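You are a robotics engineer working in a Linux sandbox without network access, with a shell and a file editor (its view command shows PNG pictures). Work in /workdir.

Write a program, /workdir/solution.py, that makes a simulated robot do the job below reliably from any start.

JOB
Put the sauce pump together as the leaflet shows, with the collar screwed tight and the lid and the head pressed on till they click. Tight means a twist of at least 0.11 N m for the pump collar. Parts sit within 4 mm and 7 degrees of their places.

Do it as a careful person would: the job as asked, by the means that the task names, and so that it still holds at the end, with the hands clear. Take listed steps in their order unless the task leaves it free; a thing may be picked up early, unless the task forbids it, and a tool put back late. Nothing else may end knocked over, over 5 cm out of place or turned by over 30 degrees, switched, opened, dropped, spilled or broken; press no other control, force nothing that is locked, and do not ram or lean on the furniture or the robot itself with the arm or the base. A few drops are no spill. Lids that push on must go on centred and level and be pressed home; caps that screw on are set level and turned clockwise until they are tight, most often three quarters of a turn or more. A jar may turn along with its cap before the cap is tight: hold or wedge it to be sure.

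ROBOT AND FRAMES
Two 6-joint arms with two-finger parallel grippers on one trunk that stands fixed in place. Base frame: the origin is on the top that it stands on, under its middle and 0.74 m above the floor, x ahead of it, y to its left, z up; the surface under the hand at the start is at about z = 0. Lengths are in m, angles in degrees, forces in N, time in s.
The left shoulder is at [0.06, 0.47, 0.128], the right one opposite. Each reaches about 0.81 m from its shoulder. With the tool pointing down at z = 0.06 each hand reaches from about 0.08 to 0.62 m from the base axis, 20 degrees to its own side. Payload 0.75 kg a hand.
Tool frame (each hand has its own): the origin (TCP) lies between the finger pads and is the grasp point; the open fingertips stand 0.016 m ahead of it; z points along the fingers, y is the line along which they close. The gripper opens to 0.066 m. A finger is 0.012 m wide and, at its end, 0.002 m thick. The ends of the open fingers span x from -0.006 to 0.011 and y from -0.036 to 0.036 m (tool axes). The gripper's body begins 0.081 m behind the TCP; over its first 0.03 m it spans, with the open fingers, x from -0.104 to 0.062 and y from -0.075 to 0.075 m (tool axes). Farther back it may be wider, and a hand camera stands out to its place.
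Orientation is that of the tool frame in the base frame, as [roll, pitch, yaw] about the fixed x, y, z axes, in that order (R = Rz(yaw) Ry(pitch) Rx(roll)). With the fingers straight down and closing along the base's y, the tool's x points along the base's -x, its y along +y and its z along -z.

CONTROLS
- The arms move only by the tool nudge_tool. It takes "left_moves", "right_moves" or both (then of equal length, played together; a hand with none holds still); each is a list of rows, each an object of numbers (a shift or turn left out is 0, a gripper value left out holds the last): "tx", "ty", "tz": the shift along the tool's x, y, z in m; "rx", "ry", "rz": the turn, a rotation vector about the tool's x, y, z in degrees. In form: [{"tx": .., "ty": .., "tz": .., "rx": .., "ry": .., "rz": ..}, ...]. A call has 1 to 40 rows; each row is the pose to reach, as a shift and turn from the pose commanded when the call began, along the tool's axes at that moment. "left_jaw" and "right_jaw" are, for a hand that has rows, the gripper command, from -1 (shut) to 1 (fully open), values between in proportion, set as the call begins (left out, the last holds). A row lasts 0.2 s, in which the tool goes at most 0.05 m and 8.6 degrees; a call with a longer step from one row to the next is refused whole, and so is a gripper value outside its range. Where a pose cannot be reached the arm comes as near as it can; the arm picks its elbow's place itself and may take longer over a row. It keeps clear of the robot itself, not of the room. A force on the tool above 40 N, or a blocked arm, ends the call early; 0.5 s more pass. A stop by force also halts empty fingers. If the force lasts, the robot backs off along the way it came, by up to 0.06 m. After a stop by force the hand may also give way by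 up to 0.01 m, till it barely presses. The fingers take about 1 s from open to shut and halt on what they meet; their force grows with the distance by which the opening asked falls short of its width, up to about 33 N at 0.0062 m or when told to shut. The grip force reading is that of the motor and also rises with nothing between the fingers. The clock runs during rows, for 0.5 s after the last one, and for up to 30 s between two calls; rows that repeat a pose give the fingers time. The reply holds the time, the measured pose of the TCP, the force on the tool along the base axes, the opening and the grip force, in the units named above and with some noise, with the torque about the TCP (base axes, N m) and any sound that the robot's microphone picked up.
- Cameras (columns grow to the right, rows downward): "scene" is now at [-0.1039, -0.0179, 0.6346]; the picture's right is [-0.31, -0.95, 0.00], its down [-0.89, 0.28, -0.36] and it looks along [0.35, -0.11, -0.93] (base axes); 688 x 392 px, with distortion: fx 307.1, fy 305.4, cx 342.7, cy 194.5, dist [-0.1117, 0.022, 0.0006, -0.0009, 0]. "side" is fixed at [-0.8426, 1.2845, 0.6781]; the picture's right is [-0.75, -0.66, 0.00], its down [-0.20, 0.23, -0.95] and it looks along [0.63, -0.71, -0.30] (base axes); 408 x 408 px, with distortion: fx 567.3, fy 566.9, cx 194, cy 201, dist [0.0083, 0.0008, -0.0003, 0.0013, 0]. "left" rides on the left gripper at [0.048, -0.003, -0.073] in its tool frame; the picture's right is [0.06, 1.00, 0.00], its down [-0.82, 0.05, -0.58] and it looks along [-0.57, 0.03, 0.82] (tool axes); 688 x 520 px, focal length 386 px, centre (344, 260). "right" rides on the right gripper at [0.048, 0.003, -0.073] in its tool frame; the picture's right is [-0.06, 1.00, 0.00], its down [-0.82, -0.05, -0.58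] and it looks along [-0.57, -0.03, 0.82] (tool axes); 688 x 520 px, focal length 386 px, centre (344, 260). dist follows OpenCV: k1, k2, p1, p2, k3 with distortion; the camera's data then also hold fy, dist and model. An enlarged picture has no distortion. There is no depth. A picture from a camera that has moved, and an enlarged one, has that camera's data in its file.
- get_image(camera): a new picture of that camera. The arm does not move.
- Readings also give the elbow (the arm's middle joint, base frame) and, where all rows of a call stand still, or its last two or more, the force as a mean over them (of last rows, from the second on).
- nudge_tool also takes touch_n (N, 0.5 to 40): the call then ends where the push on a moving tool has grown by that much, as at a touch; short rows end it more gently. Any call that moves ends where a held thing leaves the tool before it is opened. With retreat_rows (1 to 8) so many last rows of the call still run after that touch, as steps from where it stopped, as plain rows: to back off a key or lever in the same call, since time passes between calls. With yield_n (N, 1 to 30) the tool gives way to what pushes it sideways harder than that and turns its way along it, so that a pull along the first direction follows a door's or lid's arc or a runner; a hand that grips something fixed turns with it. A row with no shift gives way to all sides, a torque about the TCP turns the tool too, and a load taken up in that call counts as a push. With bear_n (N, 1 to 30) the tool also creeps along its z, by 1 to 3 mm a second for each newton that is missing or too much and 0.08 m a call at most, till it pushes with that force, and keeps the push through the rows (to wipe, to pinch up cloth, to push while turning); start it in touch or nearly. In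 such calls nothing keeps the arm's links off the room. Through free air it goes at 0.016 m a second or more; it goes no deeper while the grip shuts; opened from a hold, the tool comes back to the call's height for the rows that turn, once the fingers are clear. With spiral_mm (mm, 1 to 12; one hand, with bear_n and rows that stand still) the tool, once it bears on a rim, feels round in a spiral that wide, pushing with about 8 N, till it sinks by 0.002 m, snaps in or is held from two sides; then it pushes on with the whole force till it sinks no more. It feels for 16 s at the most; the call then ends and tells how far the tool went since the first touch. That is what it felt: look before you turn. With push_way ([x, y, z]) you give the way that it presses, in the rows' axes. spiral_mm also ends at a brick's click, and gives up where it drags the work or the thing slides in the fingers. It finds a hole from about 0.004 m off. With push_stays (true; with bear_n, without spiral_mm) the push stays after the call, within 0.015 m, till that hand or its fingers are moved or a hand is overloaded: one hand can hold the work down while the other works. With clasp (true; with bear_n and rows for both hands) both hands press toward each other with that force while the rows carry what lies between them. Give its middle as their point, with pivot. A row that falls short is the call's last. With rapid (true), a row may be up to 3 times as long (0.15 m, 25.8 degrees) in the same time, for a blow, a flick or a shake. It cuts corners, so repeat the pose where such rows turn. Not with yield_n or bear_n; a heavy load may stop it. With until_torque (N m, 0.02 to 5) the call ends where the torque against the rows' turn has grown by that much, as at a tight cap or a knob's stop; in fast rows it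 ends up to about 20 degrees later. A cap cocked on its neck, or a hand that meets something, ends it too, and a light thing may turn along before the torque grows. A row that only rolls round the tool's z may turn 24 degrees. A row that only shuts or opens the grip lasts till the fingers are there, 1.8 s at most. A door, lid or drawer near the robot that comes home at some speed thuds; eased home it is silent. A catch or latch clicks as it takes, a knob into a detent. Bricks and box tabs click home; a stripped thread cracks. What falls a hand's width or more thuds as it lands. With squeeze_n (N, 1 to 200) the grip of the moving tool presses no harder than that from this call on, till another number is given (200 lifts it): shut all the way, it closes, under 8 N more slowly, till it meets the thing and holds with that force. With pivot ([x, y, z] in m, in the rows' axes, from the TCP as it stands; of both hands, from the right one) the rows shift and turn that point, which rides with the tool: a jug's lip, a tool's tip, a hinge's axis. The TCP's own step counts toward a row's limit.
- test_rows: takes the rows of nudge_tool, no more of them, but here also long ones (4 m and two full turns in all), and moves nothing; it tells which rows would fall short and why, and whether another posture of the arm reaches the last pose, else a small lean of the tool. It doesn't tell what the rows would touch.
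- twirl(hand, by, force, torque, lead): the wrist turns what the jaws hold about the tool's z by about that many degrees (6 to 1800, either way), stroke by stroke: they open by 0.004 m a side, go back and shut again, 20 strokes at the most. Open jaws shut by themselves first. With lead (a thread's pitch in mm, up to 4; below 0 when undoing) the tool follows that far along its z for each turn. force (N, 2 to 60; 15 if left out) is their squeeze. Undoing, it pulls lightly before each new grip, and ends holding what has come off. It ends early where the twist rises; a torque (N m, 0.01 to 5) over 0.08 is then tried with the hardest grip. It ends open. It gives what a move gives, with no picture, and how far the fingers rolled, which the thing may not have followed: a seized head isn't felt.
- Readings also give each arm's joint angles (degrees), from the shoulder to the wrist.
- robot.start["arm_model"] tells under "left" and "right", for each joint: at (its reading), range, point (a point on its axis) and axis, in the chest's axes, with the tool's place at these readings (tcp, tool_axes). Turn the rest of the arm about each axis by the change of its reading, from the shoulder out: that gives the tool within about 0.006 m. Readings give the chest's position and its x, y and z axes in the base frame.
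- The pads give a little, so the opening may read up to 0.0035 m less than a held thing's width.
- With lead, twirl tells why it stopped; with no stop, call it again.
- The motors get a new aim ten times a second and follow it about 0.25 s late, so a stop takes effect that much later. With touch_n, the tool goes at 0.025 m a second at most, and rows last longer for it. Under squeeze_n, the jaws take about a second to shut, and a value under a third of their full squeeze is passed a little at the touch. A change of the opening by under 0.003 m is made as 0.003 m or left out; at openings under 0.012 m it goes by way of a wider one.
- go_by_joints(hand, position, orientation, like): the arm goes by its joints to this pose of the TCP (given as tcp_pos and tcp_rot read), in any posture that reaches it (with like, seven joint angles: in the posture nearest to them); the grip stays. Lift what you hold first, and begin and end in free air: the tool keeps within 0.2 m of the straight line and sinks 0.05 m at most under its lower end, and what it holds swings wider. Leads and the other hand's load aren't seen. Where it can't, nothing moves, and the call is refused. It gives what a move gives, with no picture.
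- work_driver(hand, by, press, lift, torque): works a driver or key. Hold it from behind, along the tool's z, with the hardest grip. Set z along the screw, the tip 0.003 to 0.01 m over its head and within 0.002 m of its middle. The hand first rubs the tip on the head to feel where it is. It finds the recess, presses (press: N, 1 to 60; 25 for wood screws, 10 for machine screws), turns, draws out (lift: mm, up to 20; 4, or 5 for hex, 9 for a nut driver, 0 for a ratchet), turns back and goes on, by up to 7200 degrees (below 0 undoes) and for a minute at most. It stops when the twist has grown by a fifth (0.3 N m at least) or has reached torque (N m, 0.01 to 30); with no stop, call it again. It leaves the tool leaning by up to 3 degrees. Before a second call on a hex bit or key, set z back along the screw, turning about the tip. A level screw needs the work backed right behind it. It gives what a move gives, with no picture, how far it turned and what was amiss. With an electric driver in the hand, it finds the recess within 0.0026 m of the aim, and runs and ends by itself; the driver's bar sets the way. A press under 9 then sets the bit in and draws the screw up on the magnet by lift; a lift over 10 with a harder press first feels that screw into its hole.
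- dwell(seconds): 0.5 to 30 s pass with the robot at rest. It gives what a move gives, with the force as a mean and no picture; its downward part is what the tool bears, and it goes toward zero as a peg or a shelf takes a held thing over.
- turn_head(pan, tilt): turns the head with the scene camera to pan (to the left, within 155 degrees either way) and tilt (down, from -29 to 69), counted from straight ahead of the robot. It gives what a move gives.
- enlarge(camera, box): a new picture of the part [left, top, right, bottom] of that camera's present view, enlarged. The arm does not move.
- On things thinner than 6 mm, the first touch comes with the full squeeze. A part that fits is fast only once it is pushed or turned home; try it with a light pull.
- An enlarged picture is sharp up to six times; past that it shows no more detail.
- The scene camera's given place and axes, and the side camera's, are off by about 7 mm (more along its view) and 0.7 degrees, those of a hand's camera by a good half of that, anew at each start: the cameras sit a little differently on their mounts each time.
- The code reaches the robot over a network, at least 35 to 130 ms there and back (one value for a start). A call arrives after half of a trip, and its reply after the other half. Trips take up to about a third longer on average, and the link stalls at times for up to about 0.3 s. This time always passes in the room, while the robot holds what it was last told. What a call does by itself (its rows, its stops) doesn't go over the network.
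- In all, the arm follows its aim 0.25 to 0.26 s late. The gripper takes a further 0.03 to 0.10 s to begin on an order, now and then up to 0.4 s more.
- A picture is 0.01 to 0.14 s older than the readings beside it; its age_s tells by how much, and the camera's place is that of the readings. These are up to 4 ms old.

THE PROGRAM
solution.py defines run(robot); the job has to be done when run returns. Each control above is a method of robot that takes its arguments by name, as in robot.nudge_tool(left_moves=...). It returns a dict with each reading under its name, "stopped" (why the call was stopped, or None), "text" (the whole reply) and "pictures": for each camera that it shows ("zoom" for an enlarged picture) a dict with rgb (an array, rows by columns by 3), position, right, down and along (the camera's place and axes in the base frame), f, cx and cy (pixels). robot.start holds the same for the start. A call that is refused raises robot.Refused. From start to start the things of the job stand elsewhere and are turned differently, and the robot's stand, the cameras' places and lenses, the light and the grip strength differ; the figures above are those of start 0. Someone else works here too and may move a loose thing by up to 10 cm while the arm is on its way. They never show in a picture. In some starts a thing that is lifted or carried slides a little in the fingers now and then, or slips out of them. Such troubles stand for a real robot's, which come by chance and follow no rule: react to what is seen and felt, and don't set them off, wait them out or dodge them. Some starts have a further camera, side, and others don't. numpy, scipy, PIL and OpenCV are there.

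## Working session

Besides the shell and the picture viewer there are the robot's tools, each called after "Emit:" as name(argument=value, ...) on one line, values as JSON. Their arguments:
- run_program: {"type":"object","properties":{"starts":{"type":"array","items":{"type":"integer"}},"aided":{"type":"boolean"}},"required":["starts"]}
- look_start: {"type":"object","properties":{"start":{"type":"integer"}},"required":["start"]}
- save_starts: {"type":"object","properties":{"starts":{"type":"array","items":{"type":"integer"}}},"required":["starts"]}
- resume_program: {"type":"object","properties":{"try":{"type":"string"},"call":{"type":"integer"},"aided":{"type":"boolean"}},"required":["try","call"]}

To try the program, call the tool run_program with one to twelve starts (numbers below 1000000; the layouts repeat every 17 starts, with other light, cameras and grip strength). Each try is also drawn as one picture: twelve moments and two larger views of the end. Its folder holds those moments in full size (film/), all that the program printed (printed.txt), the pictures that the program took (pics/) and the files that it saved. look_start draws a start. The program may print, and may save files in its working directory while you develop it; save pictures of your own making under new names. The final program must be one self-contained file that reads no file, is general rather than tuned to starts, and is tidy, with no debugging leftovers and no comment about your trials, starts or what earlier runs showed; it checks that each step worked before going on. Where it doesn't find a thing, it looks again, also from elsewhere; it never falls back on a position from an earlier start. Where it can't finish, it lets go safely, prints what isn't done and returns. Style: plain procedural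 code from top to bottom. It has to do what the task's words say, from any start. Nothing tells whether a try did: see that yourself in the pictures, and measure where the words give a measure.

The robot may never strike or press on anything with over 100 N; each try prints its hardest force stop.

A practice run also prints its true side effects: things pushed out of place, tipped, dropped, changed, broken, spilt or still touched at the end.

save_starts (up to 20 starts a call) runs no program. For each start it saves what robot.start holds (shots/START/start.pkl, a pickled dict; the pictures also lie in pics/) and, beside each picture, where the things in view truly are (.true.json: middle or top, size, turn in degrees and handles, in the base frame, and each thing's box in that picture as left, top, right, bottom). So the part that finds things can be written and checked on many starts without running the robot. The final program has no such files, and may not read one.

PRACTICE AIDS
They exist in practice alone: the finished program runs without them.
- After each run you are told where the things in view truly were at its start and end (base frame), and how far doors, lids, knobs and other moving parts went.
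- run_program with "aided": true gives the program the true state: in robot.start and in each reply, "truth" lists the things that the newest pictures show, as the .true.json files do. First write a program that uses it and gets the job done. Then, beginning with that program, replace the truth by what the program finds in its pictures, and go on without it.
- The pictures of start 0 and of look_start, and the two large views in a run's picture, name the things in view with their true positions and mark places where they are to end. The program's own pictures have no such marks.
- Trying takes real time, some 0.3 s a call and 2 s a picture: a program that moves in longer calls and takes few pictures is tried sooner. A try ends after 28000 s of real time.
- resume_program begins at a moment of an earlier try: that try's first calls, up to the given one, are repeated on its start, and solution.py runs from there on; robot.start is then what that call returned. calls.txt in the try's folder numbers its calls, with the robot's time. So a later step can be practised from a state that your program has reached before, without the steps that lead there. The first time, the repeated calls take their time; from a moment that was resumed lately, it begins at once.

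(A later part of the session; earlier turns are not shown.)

Emit:
run_program(starts=[425,442,459,476,428,429,435,436,427,441], aided=true)

```text
start 425: the program ran to its end; ended at 962 s after 550 calls; force stops 0; side effects: none; picture: runs/033_start425/film.png
truly, at the start (base frame, m): sauce pot middle [0.213, -0.044, 0.059], turned -116.0 degrees; pump barrel middle [0.28, -0.217, 0.073], turned -38.0 degrees; pump spring middle [0.083, -0.262, 0.01], turned -89.0 degrees; pump plunger middle [0.19, -0.27, 0.058], turned -90.0 degrees; pot lid middle [0.354, 0.262, 0.025], turned 166.0 degrees; pump collar middle [0.214, 0.135, 0.026], turned -112.0 degrees; pump head middle [0.081, 0.163, 0.016], turned -26.0 degrees; label feeder middle [0.226, 0.64, 0.038], turned -90.0 degrees; sauce pump works board middle [0.24, -0.23, 0.017], turned -90.0 degrees; sauce pump leaflet middle [0.503, -0.043, 0.133], turned -89.0 degrees; sauce pump cap board middle [0.255, 0.17, 0.009], turned -90.0 degrees
truly, at the end (base frame, m): sauce pot middle [0.213, -0.044, 0.059], turned -116.0 degrees; pump barrel middle [0.213, -0.044, 0.094], turned -11.0 degrees; pump spring middle [0.213, -0.045, 0.089], turned -134.0 degrees; pump plunger middle [0.213, -0.044, 0.176], turned 59.0 degrees; pot lid middle [0.213, -0.044, 0.124], turned -106.0 degrees; pump collar middle [0.213, -0.044, 0.148], turned -167.0 degrees; pump head middle [0.19, -0.033, 0.227], turned -114.0 degrees; sauce pump works board middle [0.24, -0.23, 0.017], turned -90.0 degrees; sauce pump cap board middle [0.255, 0.17, 0.009], turned -90.0 degrees; label feeder middle [0.226, 0.64, 0.038], turned -90.0 degrees; sauce pump leaflet middle [0.503, -0.043, 0.133], turned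 -89.0 degrees
The sauce pump is put together.
real 1818 s, setbacks 0

start 442: the program ran to its end; ended at 922 s after 540 calls; force stops 0; side effects: none; picture: runs/033_start442/film.png
truly, at the start (base frame, m): sauce pot middle [0.213, -0.044, 0.059], turned -116.0 degrees; pump barrel middle [0.28, -0.217, 0.073], turned -38.0 degrees; pump spring middle [0.083, -0.262, 0.01], turned -89.0 degrees; pump plunger middle [0.19, -0.27, 0.058], turned -90.0 degrees; pot lid middle [0.354, 0.262, 0.025], turned 166.0 degrees; pump collar middle [0.214, 0.135, 0.026], turned -112.0 degrees; pump head middle [0.081, 0.163, 0.016], turned -26.0 degrees; label feeder middle [0.226, 0.64, 0.038], turned -90.0 degrees; sauce pump works board middle [0.24, -0.23, 0.017], turned -90.0 degrees; sauce pump cap board middle [0.255, 0.17, 0.009], turned -90.0 degrees; sauce pump leaflet middle [0.503, -0.043, 0.133], turned -89.0 degrees
truly, at the end (base frame, m): sauce pot middle [0.213, -0.044, 0.059], turned -116.0 degrees; pump barrel middle [0.213, -0.044, 0.094], turned -9.0 degrees; pump spring middle [0.213, -0.044, 0.089], turned 172.0 degrees; pump plunger middle [0.213, -0.045, 0.176], turned 54.0 degrees; pot lid middle [0.213, -0.044, 0.124], turned -15.0 degrees; pump collar middle [0.213, -0.044, 0.148], turned -154.0 degrees; pump head middle [0.191, -0.033, 0.228], turned -116.0 degrees; sauce pump works board middle [0.24, -0.231, 0.017], turned -90.0 degrees; sauce pump cap board middle [0.255, 0.17, 0.009], turned -90.0 degrees; label feeder middle [0.226, 0.64, 0.038], turned -90.0 degrees; sauce pump leaflet middle [0.503, -0.043, 0.133], turned -89.0 degrees
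The sauce pump is put together.
real 1698 s, setbacks 0

start 459: the program ran to its end; ended at 938 s after 530 calls; force stops 0; side effects: none; picture: runs/033_start459/film.png
truly, at the start (base frame, m): sauce pot middle [0.213, -0.044, 0.059], turned -116.0 degrees; pump barrel middle [0.28, -0.217, 0.073], turned -38.0 degrees; pump spring middle [0.083, -0.262, 0.01], turned -89.0 degrees; pump plunger middle [0.19, -0.27, 0.058], turned -90.0 degrees; pot lid middle [0.354, 0.262, 0.025], turned 166.0 degrees; pump collar middle [0.214, 0.135, 0.026], turned -112.0 degrees; pump head middle [0.081, 0.163, 0.016], turned -26.0 degrees; label feeder middle [0.226, 0.64, 0.038], turned -90.0 degrees; sauce pump works board middle [0.24, -0.23, 0.017], turned -90.0 degrees; sauce pump cap board middle [0.255, 0.17, 0.009], turned -90.0 degrees; sauce pump leaflet middle [0.503, -0.043, 0.133], turned -89.0 degrees
truly, at the end (base frame, m): sauce pot middle [0.213, -0.044, 0.059], turned -116.0 degrees; pump barrel middle [0.213, -0.045, 0.094], turned -9.0 degrees; pump spring middle [0.213, -0.045, 0.089], turned -128.0 degrees; pump plunger middle [0.212, -0.045, 0.176], turned 151.0 degrees; pot lid middle [0.213, -0.044, 0.124], turned -14.0 degrees; pump collar middle [0.213, -0.044, 0.148], turned -93.0 degrees; pump head middle [0.19, -0.035, 0.228], turned -115.0 degrees; sauce pump works board middle [0.239, -0.231, 0.017], turned -90.0 degrees; sauce pump cap board middle [0.255, 0.17, 0.009], turned -90.0 degrees; label feeder middle [0.226, 0.64, 0.038], turned -90.0 degrees; sauce pump leaflet middle [0.503, -0.043, 0.133], turned -89.0 degrees
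The sauce pump is put together.
real 1767 s, setbacks 0

start 476: the program ran to its end; ended at 947 s after 549 calls; force stops 0; side effects: none; picture: runs/033_start476/film.png
truly, at the start (base frame, m): sauce pot middle [0.213, -0.044, 0.059], turned -116.0 degrees; pump barrel middle [0.28, -0.217, 0.073], turned -38.0 degrees; pump spring middle [0.083, -0.262, 0.01], turned -89.0 degrees; pump plunger middle [0.19, -0.27, 0.058], turned -90.0 degrees; pot lid middle [0.354, 0.262, 0.025], turned 166.0 degrees; pump collar middle [0.214, 0.135, 0.026], turned -112.0 degrees; pump head middle [0.081, 0.163, 0.016], turned -26.0 degrees; label feeder middle [0.226, 0.64, 0.038], turned -90.0 degrees; sauce pump works board middle [0.24, -0.23, 0.017], turned -90.0 degrees; sauce pump cap board middle [0.255, 0.17, 0.009], turned -90.0 degrees
truly, at the end (base frame, m): sauce pot middle [0.213, -0.044, 0.059], turned -116.0 degrees; pump barrel middle [0.213, -0.043, 0.094], turned -12.0 degrees; pump spring middle [0.214, -0.042, 0.089], turned -132.0 degrees; pump plunger middle [0.213, -0.043, 0.176], turned 149.0 degrees; pot lid middle [0.213, -0.044, 0.124], turned -16.0 degrees; pump collar middle [0.213, -0.044, 0.148], turned -101.0 degrees; pump head middle [0.191, -0.032, 0.227], turned -116.0 degrees; sauce pump works board middle [0.239, -0.231, 0.017], turned -90.0 degrees; sauce pump cap board middle [0.255, 0.17, 0.009], turned -90.0 degrees; label feeder middle [0.226, 0.64, 0.038], turned -90.0 degrees; sauce pump leaflet middle [0.503, -0.043, 0.133], turned -89.0 degrees
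The sauce pump is put together.
real 1721 s, setbacks 0

start 428: the program ran to its end; ended at 899 s after 530 calls; force stops 0; side effects: none; picture: runs/033_start428/film.png
truly, at the start (base frame, m): sauce pot middle [0.202, -0.04, 0.059], turned -59.0 degrees; pump barrel middle [0.323, -0.07, 0.016], turned 179.0 degrees; valve ball middle [0.258, -0.201, 0.015], turned 40.0 degrees; pump spring middle [0.081, -0.273, 0.01], turned -90.0 degrees; pump plunger middle [0.19, -0.27, 0.058], turned -90.0 degrees; pot lid middle [0.321, 0.186, 0.028], turned -84.0 degrees; pump collar middle [0.22, 0.189, 0.026], turned -95.0 degrees; pump head middle [0.146, 0.326, 0.016], turned 78.0 degrees; sauce pump leaflet middle [0.501, 0.032, 0.133], turned -93.0 degrees; sauce pump cap board middle [0.255, 0.17, 0.009], turned -90.0 degrees; sauce pump works board middle [0.24, -0.23, 0.017], turned -90.0 degrees
truly, at the end (base frame, m): sauce pot middle [0.203, -0.04, 0.059], turned -59.0 degrees; pump barrel middle [0.203, -0.04, 0.094], turned -112.0 degrees; valve ball middle [0.203, -0.039, 0.041], turned 70.0 degrees; pump spring middle [0.203, -0.04, 0.089], turned 92.0 degrees; pump plunger middle [0.203, -0.04, 0.176], turned 58.0 degrees; pot lid middle [0.203, -0.04, 0.124], turned 104.0 degrees; pump collar middle [0.203, -0.04, 0.148], turned -46.0 degrees; pump head middle [0.181, -0.052, 0.228], turned -61.0 degrees; sauce pump works board middle [0.239, -0.231, 0.017], turned -90.0 degrees; sauce pump cap board middle [0.255, 0.17, 0.009], turned -90.0 degrees; label feeder middle [0.226, 0.64, 0.038], turned -90.0 degrees
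The sauce pump is put together.
real 1641 s, setbacks 0

start 429: the program ran to its end; ended at 909 s after 546 calls; force stops 0; side effects: none; picture: runs/033_start429/film.png
truly, at the start (base frame, m): sauce pot middle [0.262, -0.002, 0.059], turned 104.0 degrees; pump barrel middle [0.275, -0.115, 0.032], turned 25.0 degrees; valve ball middle [0.172, -0.319, 0.015], turned 6.0 degrees; pump spring middle [0.369, -0.119, 0.01], turned 153.0 degrees; pump plunger middle [0.203, -0.303, 0.058], turned -85.0 degrees; pot lid middle [0.315, 0.17, 0.028], turned -90.0 degrees; pump collar middle [0.117, 0.206, 0.023], turned 130.0 degrees; pump head middle [0.185, 0.128, 0.024], turned -90.0 degrees; sauce pump works board middle [0.249, -0.258, 0.017], turned -85.0 degrees; sauce pump leaflet middle [0.501, -0.107, 0.133], turned -92.0 degrees; label feeder middle [0.226, 0.64, 0.038], turned -90.0 degrees; sauce pump cap board middle [0.255, 0.17, 0.009], turned -90.0 degrees
truly, at the end (base frame, m): sauce pot middle [0.262, -0.004, 0.059], turned 102.0 degrees; pump barrel middle [0.262, -0.005, 0.094], turned 56.0 degrees; valve ball middle [0.261, -0.004, 0.041], turned -71.0 degrees; pump spring middle [0.262, -0.004, 0.089], turned 50.0 degrees; pump plunger middle [0.262, -0.004, 0.176], turned 75.0 degrees; pot lid middle [0.262, -0.004, 0.124], turned -123.0 degrees; pump collar middle [0.262, -0.004, 0.148], turned 164.0 degrees; pump head middle [0.287, 0.003, 0.228], turned 104.0 degrees; sauce pump works board middle [0.249, -0.259, 0.017], turned -85.0 degrees; sauce pump cap board middle [0.255, 0.17, 0.009], turned -90.0 degrees; label feeder middle [0.226, 0.64, 0.038], turned -90.0 degrees; sauce pump leaflet middle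 [0.501, -0.107, 0.133], turned -92.0 degrees
The sauce pump is put together.
real 1655 s, setbacks 1

start 435: the program ran to its end; ended at 931 s after 548 calls; force stops 0; side effects: none; picture: runs/033_start435/film.png
truly, at the start (base frame, m): sauce pot middle [0.227, -0.056, 0.059], turned -15.0 degrees; pump barrel middle [0.313, -0.305, 0.073], turned 114.0 degrees; pump spring middle [0.153, -0.232, 0.046], turned 146.0 degrees; pump plunger middle [0.179, -0.286, 0.058], turned -92.0 degrees; pot lid middle [0.311, 0.203, 0.028], turned 12.0 degrees; pump collar middle [0.354, 0.079, 0.024], turned -19.0 degrees; pump head middle [0.265, 0.038, 0.016], turned -59.0 degrees; label feeder middle [0.226, 0.64, 0.038], turned -90.0 degrees; sauce pump works board middle [0.23, -0.248, 0.017], turned -92.0 degrees; sauce pump cap board middle [0.255, 0.17, 0.009], turned -90.0 degrees
truly, at the end (base frame, m): sauce pot middle [0.227, -0.056, 0.059], turned -15.0 degrees; pump barrel middle [0.227, -0.057, 0.094], turned 160.0 degrees; pump spring middle [0.227, -0.056, 0.089], turned 180.0 degrees; pump plunger middle [0.227, -0.056, 0.176], turned 41.0 degrees; pot lid middle [0.227, -0.056, 0.124], turned 128.0 degrees; pump collar middle [0.227, -0.056, 0.148], turned -104.0 degrees; pump head middle [0.221, -0.08, 0.228], turned -15.0 degrees; sauce pump works board middle [0.23, -0.248, 0.017], turned -92.0 degrees; sauce pump cap board middle [0.255, 0.17, 0.009], turned -90.0 degrees; label feeder middle [0.226, 0.64, 0.038], turned -90.0 degrees; sauce pump leaflet middle [0.495, -0.03, 0.133], turned -90.0 degrees
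The sauce pump is put together.
real 1691 s, setbacks 0

start 436: the program ran to its end; ended at 907 s after 537 calls; force stops 0; side effects: none; picture: runs/033_start436/film.png
truly, at the start (base frame, m): sauce pot middle [0.259, -0.03, 0.059], turned 170.0 degrees; pump barrel middle [0.325, -0.204, 0.073], turned 106.0 degrees; valve ball middle [0.123, -0.2, 0.015], turned 38.0 degrees; pump spring middle [0.182, -0.114, 0.01], turned 26.0 degrees; pump plunger middle [0.194, -0.273, 0.058], turned -79.0 degrees; pot lid middle [0.303, 0.246, 0.028], turned 110.0 degrees; pump collar middle [0.173, 0.246, 0.026], turned 85.0 degrees; pump head middle [0.06, 0.155, 0.016], turned -8.0 degrees; sauce pump leaflet middle [0.503, 0.005, 0.133], turned -89.0 degrees; sauce pump cap board middle [0.255, 0.17, 0.009], turned -90.0 degrees; sauce pump works board middle [0.235, -0.225, 0.017], turned -79.0 degrees
truly, at the end (base frame, m): sauce pot middle [0.259, -0.03, 0.059], turned 170.0 degrees; pump barrel middle [0.259, -0.031, 0.094], turned 124.0 degrees; valve ball middle [0.259, -0.03, 0.041], turned 38.0 degrees; pump spring middle [0.26, -0.03, 0.089], turned 127.0 degrees; pump plunger middle [0.259, -0.03, 0.176], turned 148.0 degrees; pot lid middle [0.259, -0.03, 0.124], turned -55.0 degrees; pump collar middle [0.259, -0.03, 0.148], turned 94.0 degrees; pump head middle [0.263, -0.006, 0.227], turned 170.0 degrees; sauce pump works board middle [0.235, -0.225, 0.017], turned -79.0 degrees; sauce pump cap board middle [0.255, 0.17, 0.009], turned -90.0 degrees; label feeder middle [0.226, 0.64, 0.038], turned -90.0 degrees
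The sauce pump is put together.
real 1763 s, setbacks 1

start 427: the program ran to its end; ended at 777 s after 556 calls; force stops 7, the hardest at 44 N; side effects: none; picture: runs/033_start427/film.png
truly, at the start (base frame, m): sauce pot middle [0.183, -0.05, 0.059], turned -68.0 degrees; pump barrel middle [0.209, -0.176, 0.073], turned 159.0 degrees; valve ball middle [0.342, -0.293, 0.015], turned 113.0 degrees; pump spring middle [0.213, -0.348, 0.01], turned -178.0 degrees; pump plunger middle [0.19, -0.27, 0.058], turned -90.0 degrees; pot lid middle [0.298, 0.118, 0.028], turned 106.0 degrees; pump collar middle [0.163, 0.265, 0.023], turned 131.0 degrees; pump head middle [0.087, 0.176, 0.013], turned -131.0 degrees; sauce pump leaflet middle [0.502, -0.021, 0.133], turned -91.0 degrees; sauce pump cap board middle [0.255, 0.17, 0.009], turned -90.0 degrees; sauce pump works board middle [0.24, -0.23, 0.017], turned -90.0 degrees
truly, at the end (base frame, m): sauce pot middle [0.183, -0.05, 0.059], turned -68.0 degrees; pump barrel middle [0.183, -0.05, 0.094], turned 12.0 degrees; valve ball middle [0.346, -0.289, 0.015], turned 114.0 degrees; pump spring middle [0.213, -0.348, 0.01], turned -178.0 degrees; pump plunger middle [0.193, -0.269, 0.058], turned -89.0 degrees; pot lid middle [0.183, -0.05, 0.124], turned -88.0 degrees; pump collar middle [0.163, 0.265, 0.023], turned 131.0 degrees; pump head middle [0.087, 0.176, 0.013], turned -131.0 degrees; sauce pump works board middle [0.243, -0.228, 0.017], turned -89.0 degrees; sauce pump cap board middle [0.255, 0.17, 0.009], turned -90.0 degrees; label feeder middle [0.226, 0.64, 0.038], turned -90.0 degrees
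Not done: putting in the ball, putting in the spring, putting in the plunger, putting in the collar, tightening the collar, putting in the head
real 1300 s, setbacks 19

start 441: the program ran to its end; ended at 915 s after 567 calls; force stops 0; side effects: none; picture: runs/033_start441/film.png
truly, at the start (base frame, m): sauce pot middle [0.274, -0.058, 0.059], turned -88.0 degrees; pump barrel middle [0.361, -0.169, 0.073], turned -59.0 degrees; valve ball middle [0.337, -0.223, 0.015], turned -73.0 degrees; pump spring middle [0.417, -0.349, 0.01], turned 1.0 degrees; pump plunger middle [0.29, -0.27, 0.058], turned -90.0 degrees; pot lid middle [0.357, 0.224, 0.028], turned 89.0 degrees; pump collar middle [0.217, 0.248, 0.023], turned 151.0 degrees; pump head middle [0.332, 0.105, 0.017], turned -162.0 degrees; sauce pump cap board middle [0.351, 0.176, 0.009], turned -93.0 degrees; sauce pump works board middle [0.34, -0.23, 0.017], turned -90.0 degrees; sauce pump leaflet middle [0.597, 0.075, 0.133], turned -92.0 degrees
truly, at the end (base frame, m): sauce pot middle [0.274, -0.058, 0.059], turned -88.0 degrees; pump barrel middle [0.275, -0.058, 0.094], turned -54.0 degrees; valve ball middle [0.275, -0.057, 0.041], turned -73.0 degrees; pump spring middle [0.275, -0.058, 0.089], turned 81.0 degrees; pump plunger middle [0.275, -0.058, 0.176], turned 149.0 degrees; pot lid middle [0.274, -0.058, 0.124], turned 59.0 degrees; pump collar middle [0.274, -0.058, 0.148], turned 174.0 degrees; pump head middle [0.25, -0.057, 0.228], turned -90.0 degrees; sauce pump works board middle [0.34, -0.23, 0.017], turned -90.0 degrees; sauce pump cap board middle [0.351, 0.176, 0.009], turned -93.0 degrees; label feeder middle [0.326, 0.64, 0.038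], turned -90.0 degrees
The sauce pump is put together.
real 1637 s, setbacks 2
```

```bash
cd /workdir && grep -n "##" runs/033_*/log.txt | cut -c1-170; n=$(grep -n "install ball" runs/033_start427/log.txt | head -1 | cut -d: -f1); sed -n "$n,+75p" runs/033_start427/log.txt | cut -c1-230
```

```text
runs/033_start427/log.txt:35:  47/  97 c40  ## Setback: the left arm was stopped: stopped in row 7 (left hand): the held thing left the tool; the commanded pose is now th
runs/033_start427/log.txt:92: 152/ 286 c111  ## Setback: the fingers did not close on the barrel
runs/033_start427/log.txt:110: 185/ 343 c135  ## Setback: the fingers did not close on the barrel
runs/033_start427/log.txt:128: 217/ 400 c157  ## Setback: the fingers did not close on the barrel
runs/033_start427/log.txt:147: 252/ 455 c181  ## Setback: the fingers did not close on the barrel
runs/033_start427/log.txt:163: 289/ 508 c203  ## Setback: the fingers did not close on the barrel
runs/033_start427/log.txt:181: 334/ 577 c232  ## Setback: the fingers did not close on the barrel
runs/033_start427/log.txt:200: 372/ 626 c259  ## Setback: the left arm was stopped: stopped in row 2 (left hand): the held thing left the tool; the commanded pose is now 
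runs/033_start427/log.txt:216: 401/ 668 c278  ## Setback: the fingers did not close on the barrel
runs/033_start427/log.txt:277: 532/ 933 c364  ## Setback: the right arm was stopped: stopped in row 5 (right hand): the force on the tool passed its limit at 40 N (the re
runs/033_start427/log.txt:292: 556/ 971 c385  ## Setback: the fingers do not get to the ball
runs/033_start427/log.txt:307: 580/1009 c406  ## Setback: the right arm was stopped: stopped in row 4 (right hand): the force on the tool passed its limit at 40 N (the re
runs/033_start427/log.txt:323: 610/1062 c427  ## Setback: the right arm was stopped: stopped in row 4 (right hand): the force on the tool passed its limit at 44 N (the re
runs/033_start427/log.txt:338: 636/1102 c448  ## Setback: the right arm was stopped: stopped in row 5 (right hand): the force on the tool passed its limit at 40 N (the re
runs/033_start427/log.txt:353: 662/1145 c469  ## Setback: the right arm was stopped: stopped in row 5 (right hand): the force on the tool passed its limit at 40 N (the re
runs/033_start427/log.txt:367: 687/1182 c488  ## Setback: the right arm was stopped: stopped in row 5 (right hand): the force on the tool passed its limit at 40 N (the re
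runs/033_start427/log.txt:382: 715/1222 c510  ## Setback: the fingers do not get to the ball
runs/033_start427/log.txt:397: 741/1257 c531  ## Setback: the right arm was stopped: stopped in row 5 (right hand): the force on the tool passed its limit at 40 N (the re
runs/033_start427/log.txt:412: 767/1289 c552  ## Setback: the fingers do not get to the ball
runs/033_start429/log.txt:366: 827/1556 c509  ## Setback: the head does not sit in its place
runs/033_start436/log.txt:142: 257/ 521 c185  ## Setback: the right arm fell short of its aim
runs/033_start441/log.txt:116: 221/ 439 c163  ## Setback: the fingers do not get to the ball
runs/033_start441/log.txt:352: 791/1423 c502  ## Setback: the head is not where it was
 501/ 882 c345  install ball
 501/ 882 c345   survey
 508/ 887 c346    drive left n1 push 0 want [ 79.6 313.1  39.2] short [ 1.2 -0.7  1.2] F [5.1, -2.7, 2.9] w 0.0 q [-25. -22. 100.   0. 100.   0.]
 514/ 893 c347    drive right n3 push 0 want [ 147.  -275.5   61.4] short [ -1.1  -1.1 -10. ] F [5.9, 1.6, 5.5] w 53.6 q [ 25. -22. 100.   0. 100.   0.]
 514/ 904 c356   fetch ball
 521/ 916 c357    drive right n2 push 0 want [  71.9   82.1 -234.1] short [-0.3 -1.   5. ] F [1.0, -0.3, 3.6] w 53.6 q [ 32.   6. 115.  -0.  59.   2.]
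 521/ 917 c358    obs 40 ball [66] pot [0] | ball [-0.2 -1.4 -0. ] 0.0 | right [-2.1  5.2  6.5] 0.5 err [-1.2 -3.6 -0.6]
 521/ 919 c358    close_on right ball 237
 524/ 921 c359     jaws {'right_jaw': -0.15} 0.0 0.0276
 526/ 922 c360     settle right [ 2.1 -7.6 -9.6] 0.9 -> [ 0.4  2.  -0.4] 0.7 in 1
 529/ 926 c362     settle right [  0.4   2.  -36.4] 0.7 -> [-0.7  1.  -5.9] 0.6 in 2
 529/ 929 c363     obs 41 ball [66 58] pot [0 0] | ball [-0.2 -0.1  0.3] 0.0 | right [-2.1 -0.2  1.7] 0.4 err [-1.4 -3.6  0.8]
 532/ 933 c364        TEXT nudge_tool ['stopped in row 5 (right hand): the force on the tool passed its limit at 40 N (the readings are from after the stop); the commanded pose is now the measured one'] stopped in row 5 (right han
 532/ 933 c364  ## Setback: the right arm was stopped: stopped in row 5 (right hand): the force on the tool passed its limit at 40 N (the readings are from after the sto
 532/ 933 c364  recover
 535/ 937 c366   jaws {'right_jaw': 0.11} 0.0 0.0363
 537/ 939 c367  install ball
 537/ 939 c367   survey
 540/ 942 c368    drive right n2 push 0 want [-76.1 -77.2 213.8] short [-2.1  1.1  0. ] F [0.6, -2.1, -5.6] w 36.6 q [ 25. -22. 100.   0. 100.   0.]
 540/ 950 c377   fetch ball
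 547/ 957 c378    drive right n2 push 0 want [  71.2   80.6 -224. ] short [-1.3 -0.5  0. ] F [1.9, -0.6, 3.6] w 36.6 q [ 32.   5. 115.  -0.  59.  47.]
 547/ 959 c379    obs 42 ball [71] pot [0] | ball [-0.5 -1.  -0.2] 0.0 | right [-0.5  5.5  2.9] 0.4 err [-2.1 -4.3 -0.4]
 547/ 960 c379    close_on right ball 2253
 549/ 962 c380     jaws {'right_jaw': -0.15} 0.0 0.0276
 551/ 963 c381     settle right [-0.9 -7.  -9.7] 0.6 -> [ 0.8 -0.4  2.1] 0.2 in 1
 554/ 966 c383     settle right [  0.8  -0.4 -33.9] 0.2 -> [-1.9  0.5 -4.4] 0.7 in 2
 554/ 968 c384     obs 43 ball [70 58] pot [0 0] | ball [-0.  -0.1  0. ] 0.0 | right [-1.1  0.5  2.2] 0.2 err [-2.1 -4.4  0.6]
 556/ 971 c385     settle right [-0.9 -0.1 -6.6] 0.6 -> [-1.1 -0.8 -6.5] 0.5 in 1
 556/ 971 c385  ## Setback: the fingers do not get to the ball
 556/ 971 c385  recover
 560/ 975 c387   jaws {'right_jaw': 0.15} 0.0 0.0384
 562/ 977 c388  install ball
 562/ 977 c388   survey
 565/ 979 c389    drive right n2 push 0 want [-69.4 -79.  238.1] short [-1.7 -1.3 -1.2] F [1.1, -0.3, -2.3] w 37.9 q [ 25. -22. 100.   0. 100.   0.]
 565/ 989 c398   fetch ball
 571/ 995 c399    drive right n2 push 0 want [  69.4   83.  -225.4] short [0.8 0.  2. ] F [0.6, 0.0, 3.6] w 37.9 q [ 33.   6. 115.   0.  59. -42.]
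 571/ 996 c400    obs 44 ball [59] pot [0] | ball [0.4 0.6 0.1] 0.0 | right [-1.3  0.4  4.7] 0.5 err [-1.1 -3.1 -0.3]
 571/ 997 c400    close_on right ball 525
 574/ 999 c401     jaws {'right_jaw': -0.15} 0.0 0.0279
 575/ 999 c402     settle right [  3.    0.3 -10. ] 0.9 -> [-0.3 -0.5  0.2] 0.5 in 1
 578/1003 c404     settle right [ -0.3  -0.5 -35.8] 0.5 -> [-1.4  2.4 -6.1] 0.6 in 2
 578/1006 c405     obs 45 ball [54 54] pot [0 0] | ball [-0.2  0.1 -0.1] 0.0 | right [-1.1 -0.1  0.3] 0.7 err [-1.3 -3.   0.7]
 580/1009 c406        TEXT nudge_tool ['stopped in row 4 (right hand): the force on the tool passed its limit at 40 N (the readings are from after the stop); the commanded pose is now the measured one'] stopped in row 4 (right han
 580/1009 c406  ## Setback: the right arm was stopped: stopped in row 4 (right hand): the force on the tool passed its limit at 40 N (the readings are from after the sto
 580/1009 c406  recover
 584/1014 c408   jaws {'right_jaw': 0.12} 0.0 0.0369
 586/1016 c409  clear_away
 590/1020 c410   drive right n2 push 0 want [-76.5 -82.1 215.1] short [-0.1  1.6  0.1] F [1.0, -0.7, -4.4] w 37.0 q [ 25. -22. 100.   0. 100.   0.]
 590/1020 c410  install ball
 590/1020 c410   survey
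 590/1031 c419   fetch ball
 600/1045 c420    drive right n2 push 0 want [  68.8   86.9 -224.1] short [-1.8 -1.2  0.7] F [0.4, -0.3, 3.6] w 37.0 q [ 33.   5. 115.   0.  59. -87.]
 600/1047 c421    obs 46 ball [54] pot [73] | ball [-0.2 -0.8 -0.2] 0.0 | right [ 1.3 -2.   4.1] 0.5 | pot [-1.1  1.9  0. ] 0.0 err [ 0.1 -5.1 -0.5]
 600/1048 c421    close_on right ball 813
 602/1050 c422     jaws {'right_jaw': -0.15} 0.0 0.028
 604/1052 c423     settle right [ -2.5  -0.2 -11.4] 0.7 -> [ 0.2 -1.2 -0.1] 0.8 in 1
 607/1056 c425     settle right [  0.2  -1.2 -36.1] 0.8 -> [ 0.6  0.  -6.3] 0.7 in 2
 607/1060 c426     obs 47 ball [54 57] pot [73  0] | ball [-0.1  0.  -0.3] 0.0 | right [-0.6 -1.   1.3] 0.2 | pot [-0.1  0.1  0. ] 0.0 err [-0.8 -5.2  0.2]
 610/1062 c427        TEXT nudge_tool ['stopped in row 4 (right hand): the force on the tool passed its limit at 44 N (the readings are from after the stop); the commanded pose is now the measured one'] stopped in row 4 (right han
 610/1062 c427  ## Setback: the right arm was stopped: stopped in row 4 (right hand): the force on the tool passed its limit at 44 N (the readings are from after the sto
 610/1062 c427  recover
 613/1066 c429   jaws {'right_jaw': 0.13} 0.0 0.0373
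 615/1068 c430  install ball
 615/1068 c430   survey
 620/1072 c431    drive right n2 push 0 want [-71.5 -86.9 214.2] short [-0.3 -0.9  0.2] F [2.9, 0.2, -2.1] w 37.3 q [ 25. -22. 100.   0. 100.   0.]
 620/1080 c440   fetch ball
 625/1085 c441    drive right n2 push 0 want [  74.6   82.4 -224.7] short [-2.3 -2.2  2.1] F [0.5, -0.6, 3.4] w 37.3 q [ 32.   6. 115.  -0.  59.   2.]
 625/1086 c442    obs 48 ball [63] pot [0] | ball [-0.2 -0.3  0.1] 0.0 | right [-1.9  3.8  3.1] 0.5 err [-1.5 -3.5 -0.6]
 625/1088 c442    close_on right ball 237
 628/1090 c443     jaws {'right_jaw': -0.15} 0.0 0.0283
 630/1091 c444     settle right [-0.8 -6.7 -8.8] 0.8 -> [0.4 0.8 1. ] 0.1 in 1
 633/1094 c446     settle right [  0.4   0.8 -35. ] 0.1 -> [-1.2 -0.3 -5.7] 0.7 in 2
 633/1098 c447     obs 49 ball [63 60] pot [0 0] | ball [-0.1  0.   0.2] 0.0 | right [-1.7 -0.   1.4] 0.4 err [-1.6 -4.5  0.5]
 636/1102 c448        TEXT nudge_tool ['stopped in row 5 (right hand): the force on the tool passed its limit at 40 N (the readings are from after the stop); the commanded pose is now the measured one'] stopped in row 5 (right han
 636/1102 c448  ## Setback: the right arm was stopped: stopped in row 5 (right hand): the force on the tool passed its limit at 40 N (the readings are from after the sto
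 636/1102 c448  recover
```

```bash
cd /workdir && sed -n "1,112p" runs/033_start427/log.txt | cut -c1-200
```

```text
   5/   6 c5  drive left n1 push 0 want [-69.3 331.1  67.1] short [ 0.1 -2.1 -6.1] F [5.3, -2.9, 5.9] w 66.0 q [-25. -22. 100.   0. 100.   0.]
   7/   8 c6  drive right n1 push 0 want [-121.9   26.5   61.5] short [ 0.9  0.1 -2. ] F [5.9, 2.7, 4.4] w 66.0 q [ 25. -22. 100.   0. 100.   0.]
   7/   8 c6  survey
   7/  22 c15   find leaflet True 0.95 [483.  -40.8 137. ] lean 30
   7/  23 c15   find works board True 0.60 [ 245.4 -249.1    4. ] lean 0
   7/  23 c15   find cap board True 0.60 [261.2 148.3   4. ] lean 0
   7/  23 c15   find pot True 0.60 [188.9 -67.   59. ] lean 0 true [0.183, -0.05, 0.059] 0
   7/  23 c15   find lid True 0.69 [305.5 107.9  28.5] lean 0 true [0.298, 0.118, 0.028] 0
   7/  23 c15   find collar True 0.76 [171.  256.6  23.3] lean 13 true [0.163, 0.265, 0.023] 13
   7/  24 c15   find head True 0.55 [ 95.6 168.7  14. ] lean 91 true [0.087, 0.176, 0.013] 90
   7/  24 c15   find barrel True 0.74 [ 213.6 -186.8   73.2] lean 0 true [0.209, -0.176, 0.073] 0
   7/  24 c15   find plunger True 0.73 [ 193.5 -281.    58.1] lean 0 true [0.19, -0.27, 0.058] 0
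   7/  25 c15   find spring True 0.44 [ 212.7 -354.7   17.1] lean 90 true [0.213, -0.348, 0.01] 90
   7/  25 c15   find ball True 0.59 [ 346.9 -305.4   14.5] lean 0 true [0.342, -0.293, 0.015] 0
  15/  31 c16  drive left n1 push 0 want [-125.  -319.2  -27.5] short [ 3.6 -1.7  5.3] F [-0.4, 8.6, -2.9] w 66.0 q [-78.   2.  81.   2.  79.  -6.]
  15/  34 c17  obs 1 pot [73] pot [73] | pot [ 0.1 -0.7  0. ] 0.0 | left [10.1 -4.1 -1.3] 2.3 err [  5.5 -10.   -0. ]
  18/  37 c18  drive right n2 push 0 want [-63.9 187.7 -18.3] short [-0.4  0.3  3.9] F [-3.9, -6.3, -4.8] w 66.0 q [ 50. -12.  97.  20.  88. -18.]
  18/  40 c19  obs 2 pot [83] pot [83] | pot [-0.1  0.5  0. ] 0.0 | right [  1.2 -17.2   8.7] 5.4 err [ 5.4 -9.6 -0. ]
  18/  40 c19  install lid
  18/  40 c19   survey
  23/  44 c20    drive right n2 push 0 want [  68.3 -182.8   15.3] short [ 2.1 -0.9  0.6] F [0.2, 1.5, -3.5] w 66.0 q [ 25. -22. 100.   0. 100.   0.]
  27/  48 c21    drive left n1 push 0 want [125.1 312.3  32. ] short [ 0.   2.2 -2.4] F [5.5, -3.8, 4.2] w 66.0 q [-25. -22. 100.   0. 100.   0.]
  27/  63 c30   fetch lid
  33/  71 c31    drive left n1 push 0 want [  26.6 -263.3 -206. ] short [7.4 1.  7.3] F [-5.3, 9.5, -0.6] w 66.0 q [-56.  31.  74.   1.  91.   4.]
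  33/  73 c32    obs 3 lid [70] pot [0] | lid [ 0.1 -0.6  0.3] 0.5 | left [ 2.9 -2.5  1.1] 0.4 err [ 2.2 -1.5  0.8]
  33/  75 c32    close_on left lid 1910
  35/  78 c33     jaws {'left_jaw': 0.67} 0.055 0.066
  38/  80 c35     settle left [ 3.3  5.9 -1.6] 0.7 -> [-0.6  1.8 -1.2] 1.2 in 2
  42/  84 c37     settle left [ -5.6   9.8 -35.9] 1.2 -> [ 0.6 -0.6  0.5] 0.9 in 2
  42/  90 c38     obs 4 lid [69 73] pot [0 0] | lid [-0.  0.  0.] 0.1 | left [0.1 0.3 0.2] 0.2 err [ 2.2 -1.5  0.8]
  42/  90 c38     settle left [ 0.5 -0.8  0.3] 0.8 -> [ 0.5 -0.8  0.3] 0.8 in 0
  44/  93 c39     jaws {'left_jaw': -1.0, 'squeeze_n': 200} 0.038 0.066
  44/  93 c39    lift lid
  47/  97 c40        TEXT nudge_tool ['stopped in row 7 (left hand): the held thing left the tool; the commanded pose is now the measured one'] stopped in row 7 (left hand): the held thing left the to
  47/  97 c40  ## Setback: the left arm was stopped: stopped in row 7 (left hand): the held thing left the tool; the commanded pose is now the measured one
  47/  97 c40  recover
  49/  99 c41  install lid
  49/  99 c41   survey
  52/ 101 c42    drive left n1 push 0 want [-16.4 250.4 205.4] short [ 2.1 -2.7 -4.5] F [6.1, -2.2, 4.5] w 0.0 q [-25. -22. 100.   0. 100.   0.]
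  52/ 115 c51    find lid True 0.70 [304.3 109.   28.2] lean 0 true [0.297, 0.119, 0.028] 0
  52/ 115 c51   fetch lid
  59/ 122 c52    drive left n1 push 0 want [  32.8 -254.2 -205.4] short [2.8 1.7 3.5] F [-5.4, 8.2, 0.5] w 0.0 q [-51.  27.  80.  -9.  86. -34.]
  59/ 124 c53    obs 5 lid [73] pot [0] | lid [-0.1 -0.7  0.4] 1.1 | left [ 1.8 -0.8  0.2] 0.9 err [ 1.9 -1.5  0.6]
  59/ 125 c53    close_on left lid 2186
  62/ 128 c54     jaws {'left_jaw': 0.67} 0.0551 0.066
  63/ 129 c55     settle left [-0.3  2.8 -4.8] 0.4 -> [-0.6  1.7 -0.6] 0.2 in 1
  65/ 131 c56     settle left [-10.2   4.3 -35.2] 0.2 -> [ 0.5  1.3 -0. ] 0.5 in 1
  65/ 137 c57     obs 6 lid [72 68] pot [0 0] | lid [-0.   0.   0.1] 0.1 | left [0.1 0.2 0.1] 0.1 err [ 1.8 -1.4  0.7]
  68/ 140 c58     settle left [ 0.3  1.1 -0. ] 0.5 -> [-0.   0.3  1. ] 0.5 in 1
  69/ 141 c59     jaws {'left_jaw': -1.0, 'squeeze_n': 200} 0.039 0.066
  69/ 141 c59    lift lid
  73/ 147 c61     settle left [ 0.   0.  47.2] 0.0 -> [-0.7  0.5 -3.3] 0.2 in 2
  73/ 149 c62    obs 7 lid [73] pot [64] | lid [-0.6  0.5 -0.8] 0.5 | left [-0.6  0.4 -0.4] 0.1 | pot [ 0.5 -0.6  0. ] 0.0 err [ 1.3 -0.   0.5]
  73/ 149 c62   insert lid
  83/ 163 c64    drive left n2 push 0 want [-126.5 -162.7   84.6] short [ 2.7  2.  -3.1] F [-1.0, 5.8, -1.4] w 39.0 q [-82.  29.  59.  12.  82. 127.]
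  88/ 169 c65    drive right n2 push 0 want [-69.3 207.4 -65. ] short [-4.5  2.1  1.1] F [5.4, 4.9, 2.4] w 66.0 q [ 44. -16. 116.  40.  66. -38.]
  88/ 169 c65    line_up lid (left,scene,right)
  88/ 177 c68     obs 8 lid [69 66 71] pot [16 75 72] | lid [-1.5  1.7 -0.9] 1.6 | left [-0.9  1.6 -0.6] 1.4 | right [ 0.  -2.3 -0.5] 0.4 | pot [-0.8  0.1  0. ] 0.0 err [-0.4 -0.6  1.7]
  94/ 183 c70     settle left [  4.3   0.7 -14.7] 1.7 -> [0.3 0.1 0.8] 0.6 in 2
  94/ 191 c73     obs 9 lid [69 78 73] pot [34 73 75] | lid [-0.3  0.1 -0.1] 0.1 | left [-0.2  0.1 -0.1] 0.1 | right [ 0.1 -0.2 -0.3] 0.2 | pot [-0.1  0.   0. ] 0.0 err [-1.  -0.   1.1]
 101/ 200 c76     settle left [ 0.5  0.1 -6.1] 0.6 -> [-0.1 -0.5 -0.1] 0.9 in 3
 101/ 206 c79     obs 10 lid [68 82 75] pot [34 72 81] | lid [ 0.1 -0.  -0.1] 0.2 | left [ 0.1 -0.  -0.1] 0.2 | right [-0.1 -0.1 -0.1] 0.1 | pot [-0.1  0.1  0. ] 0.0 err [-0.2  0.1  0.9]
 101/ 206 c79    sink lid 0.007
 105/ 212 c80    press lid
 107/ 215 c81     drive left n1 push 6 want [-0.  0.  0.] short [-0.5 -0.1  1. ] F [-1.0, 10.8, 0.0] w 39.0 z [0.127]
 108/ 217 c82     drive left n1 push 8 want [-0.5 -0.1 -0. ] short [ 0.3 -0.3  1.6] F [2.0, -9.3, 8.6] w 39.0 z [0.125]
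 109/ 219 c83     drive left n1 push 11 want [ 0.3 -0.3 -0. ] short [ 0.4 -0.5  0.1] F [1.7, 0.9, 6.4] w 39.0 z [0.125]
 111/ 221 c84     drive left n1 push 14 want [ 0.4 -0.5  0. ] short [ 0.4 -0.7  0.1] F [2.7, -7.3, 11.5] w 39.0 z [0.125]
 112/ 223 c85        TEXT nudge_tool ['heard: snap'] None
 112/ 223 c85     drive left n1 push 16 want [ 0.4 -0.7 -0. ] short [-0.2 -0.9  0.8] F [2.3, -1.7, 17.6] w 39.0 z [0.124]
 115/ 227 c87    jaws {'left_jaw': 0.45} 0.048 0.066
 117/ 228 c88   is_seated lid
 122/ 233 c89    drive left n1 push 0 want [48.  93.9 41.1] short [-1.7 -0.8 -4.2] F [5.2, -8.8, 1.1] w 48.0 q [-59.   0.  98. -32.  59.  60.]
 122/ 241 c92    obs 11 lid [76 75 66] pot [76 80 59] | lid [-0.1  0.2  0.5] 0.2 | left [-0.8  1.1 -0.8] 0.9 | right [ 0.2 -0.1 -0.6] 0.1 | pot [-0.   0.2  0. ] 0.0 err [-0. -0.  1.]
 122/ 241 c92    -> is_seated True cpu 2.7
 122/ 241 c92   SEAT lid True [-0.1  0.1  0.5] [ 0.2  0.  -0. ]
 122/ 241 c92  install barrel
 122/ 241 c92   survey
 129/ 246 c93    drive left n1 push 0 want [ 72.  316.3  58.1] short [ 1.4 -1.5 -2.9] F [4.8, -3.0, 3.0] w 48.0 q [-25. -22. 100.   0. 100.   0.]
 134/ 251 c94    drive right n2 push 0 want [  66.5 -205.    69.3] short [ 1.7 -2.2  2.2] F [0.9, -0.7, -4.4] w 66.0 q [ 25. -22. 100.   0. 100.   0.]
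 134/ 262 c103   fetch barrel
 142/ 268 c104    drive right n2 push 0 want [ -73.9  184.  -106.4] short [-3.1 -0.5 -2.5] F [3.6, 6.2, 2.3] w 66.0 q [ 64. -16. 117.  -1.  64.   4.]
 142/ 271 c105    obs 12 barrel [73] pot [68] | barrel [-0.3 -0.7  0.4] 0.1 | right [-3.2  1.9 -0.7] 0.4 | pot [ 0.2 -0.6  0. ] 0.0 err [-1.5 -1.2  0.5]
 142/ 272 c105    close_on right barrel 116
 145/ 275 c106     jaws {'right_jaw': 0.33} 0.048 0.044
 146/ 276 c107     settle right [  2.   -1.2 -10.2] 0.8 -> [-1.3 -0.4  1.2] 0.2 in 1
 149/ 279 c109     settle right [  3.3   7.6 -33.6] 0.2 -> [-0.9 -0.3 -0.2] 0.8 in 2
 149/ 283 c110     obs 13 barrel [72 71] pot [68 68] | barrel [-0.2 -0.1  0.3] 0.1 | right [-0.4 -0.2  0. ] 0.5 | pot [-0.1  0.1  0. ] 0.0 err [-1.5 -1.4  0.9]
 149/ 283 c110     settle right [-0.5 -0.3  0.2] 1.2 -> [-0.5 -0.3  0.2] 1.2 in 0
 152/ 286 c111        truth barrel [0.211, -0.177, 0.073] yaw 159.0 tilt 2
 152/ 286 c111     jaws {'right_jaw': -1.0, 'squeeze_n': 200} 0.048 0.0366
 152/ 286 c111  ## Setback: the fingers did not close on the barrel
 152/ 286 c111  recover
 155/ 290 c113      truth barrel [0.209, -0.176, 0.073] yaw 159.0 tilt 0
 155/ 290 c113   jaws {'right_jaw': 0.38} 0.048 0.0456
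 157/ 292 c114  install barrel
 157/ 292 c114   survey
 161/ 296 c115    drive right n2 push 0 want [  69.3 -187.9  108.9] short [ 0.6 -0.9 -2.9] F [4.8, 4.0, 3.4] w 45.6 q [ 25. -22. 100.   0. 100.   0.]
 161/ 308 c124   fetch barrel
 169/ 317 c125    drive right n3 push 0 want [ -61.6  187.6 -110.1] short [ 0.2 -0.3  1.2] F [4.6, 6.9, 1.9] w 45.6 q [ 55. -11. 112.  12.  70. -54.]
 169/ 320 c126    obs 14 barrel [74] pot [79] | barrel [-0.6 -0.  -0.1] 0.2 | right [ 1.3 -0.7  0. ] 0.5 | pot [-0.5  0.6  0. ] 0.0 err [-1.4 -1.7  0.8]
 169/ 324 c126    close_on right barrel 197
 172/ 325 c127     jaws {'right_jaw': 0.33} 0.048 0.0456
 174/ 327 c128     settle right [-1.9  2.5 -7.3] 0.9 -> [ 0.2  0.5 -0.4] 0.5 in 1
 177/ 329 c130     settle right [ -2.2   9.5 -35.2] 0.5 -> [-0.3 -0.7  2. ] 0.7 in 2
 177/ 333 c131     obs 15 barrel [74 69] pot [79 76] | barrel [-0.   0.2 -0.2] 0.0 | right [ 0.2 -0.2  0.1] 0.1 | pot [0.  0.1 0. ] 0.0 err [-1.4 -1.5  0.6]
 183/ 340 c134     settle right [-0.6 -0.3  1.6] 0.7 -> [-0.2 -0.6  0.5] 0.6 in 3
 185/ 343 c135        truth barrel [0.211, -0.176, 0.073] yaw 159.0 tilt 2
 185/ 343 c135     jaws {'right_jaw': -1.0, 'squeeze_n': 200} 0.048 0.0366
 185/ 343 c135  ## Setback: the fingers did not close on the barrel
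 185/ 343 c135  recover
 188/ 347 c137      truth barrel [0.209, -0.176, 0.073] yaw 160.0 tilt 0
```

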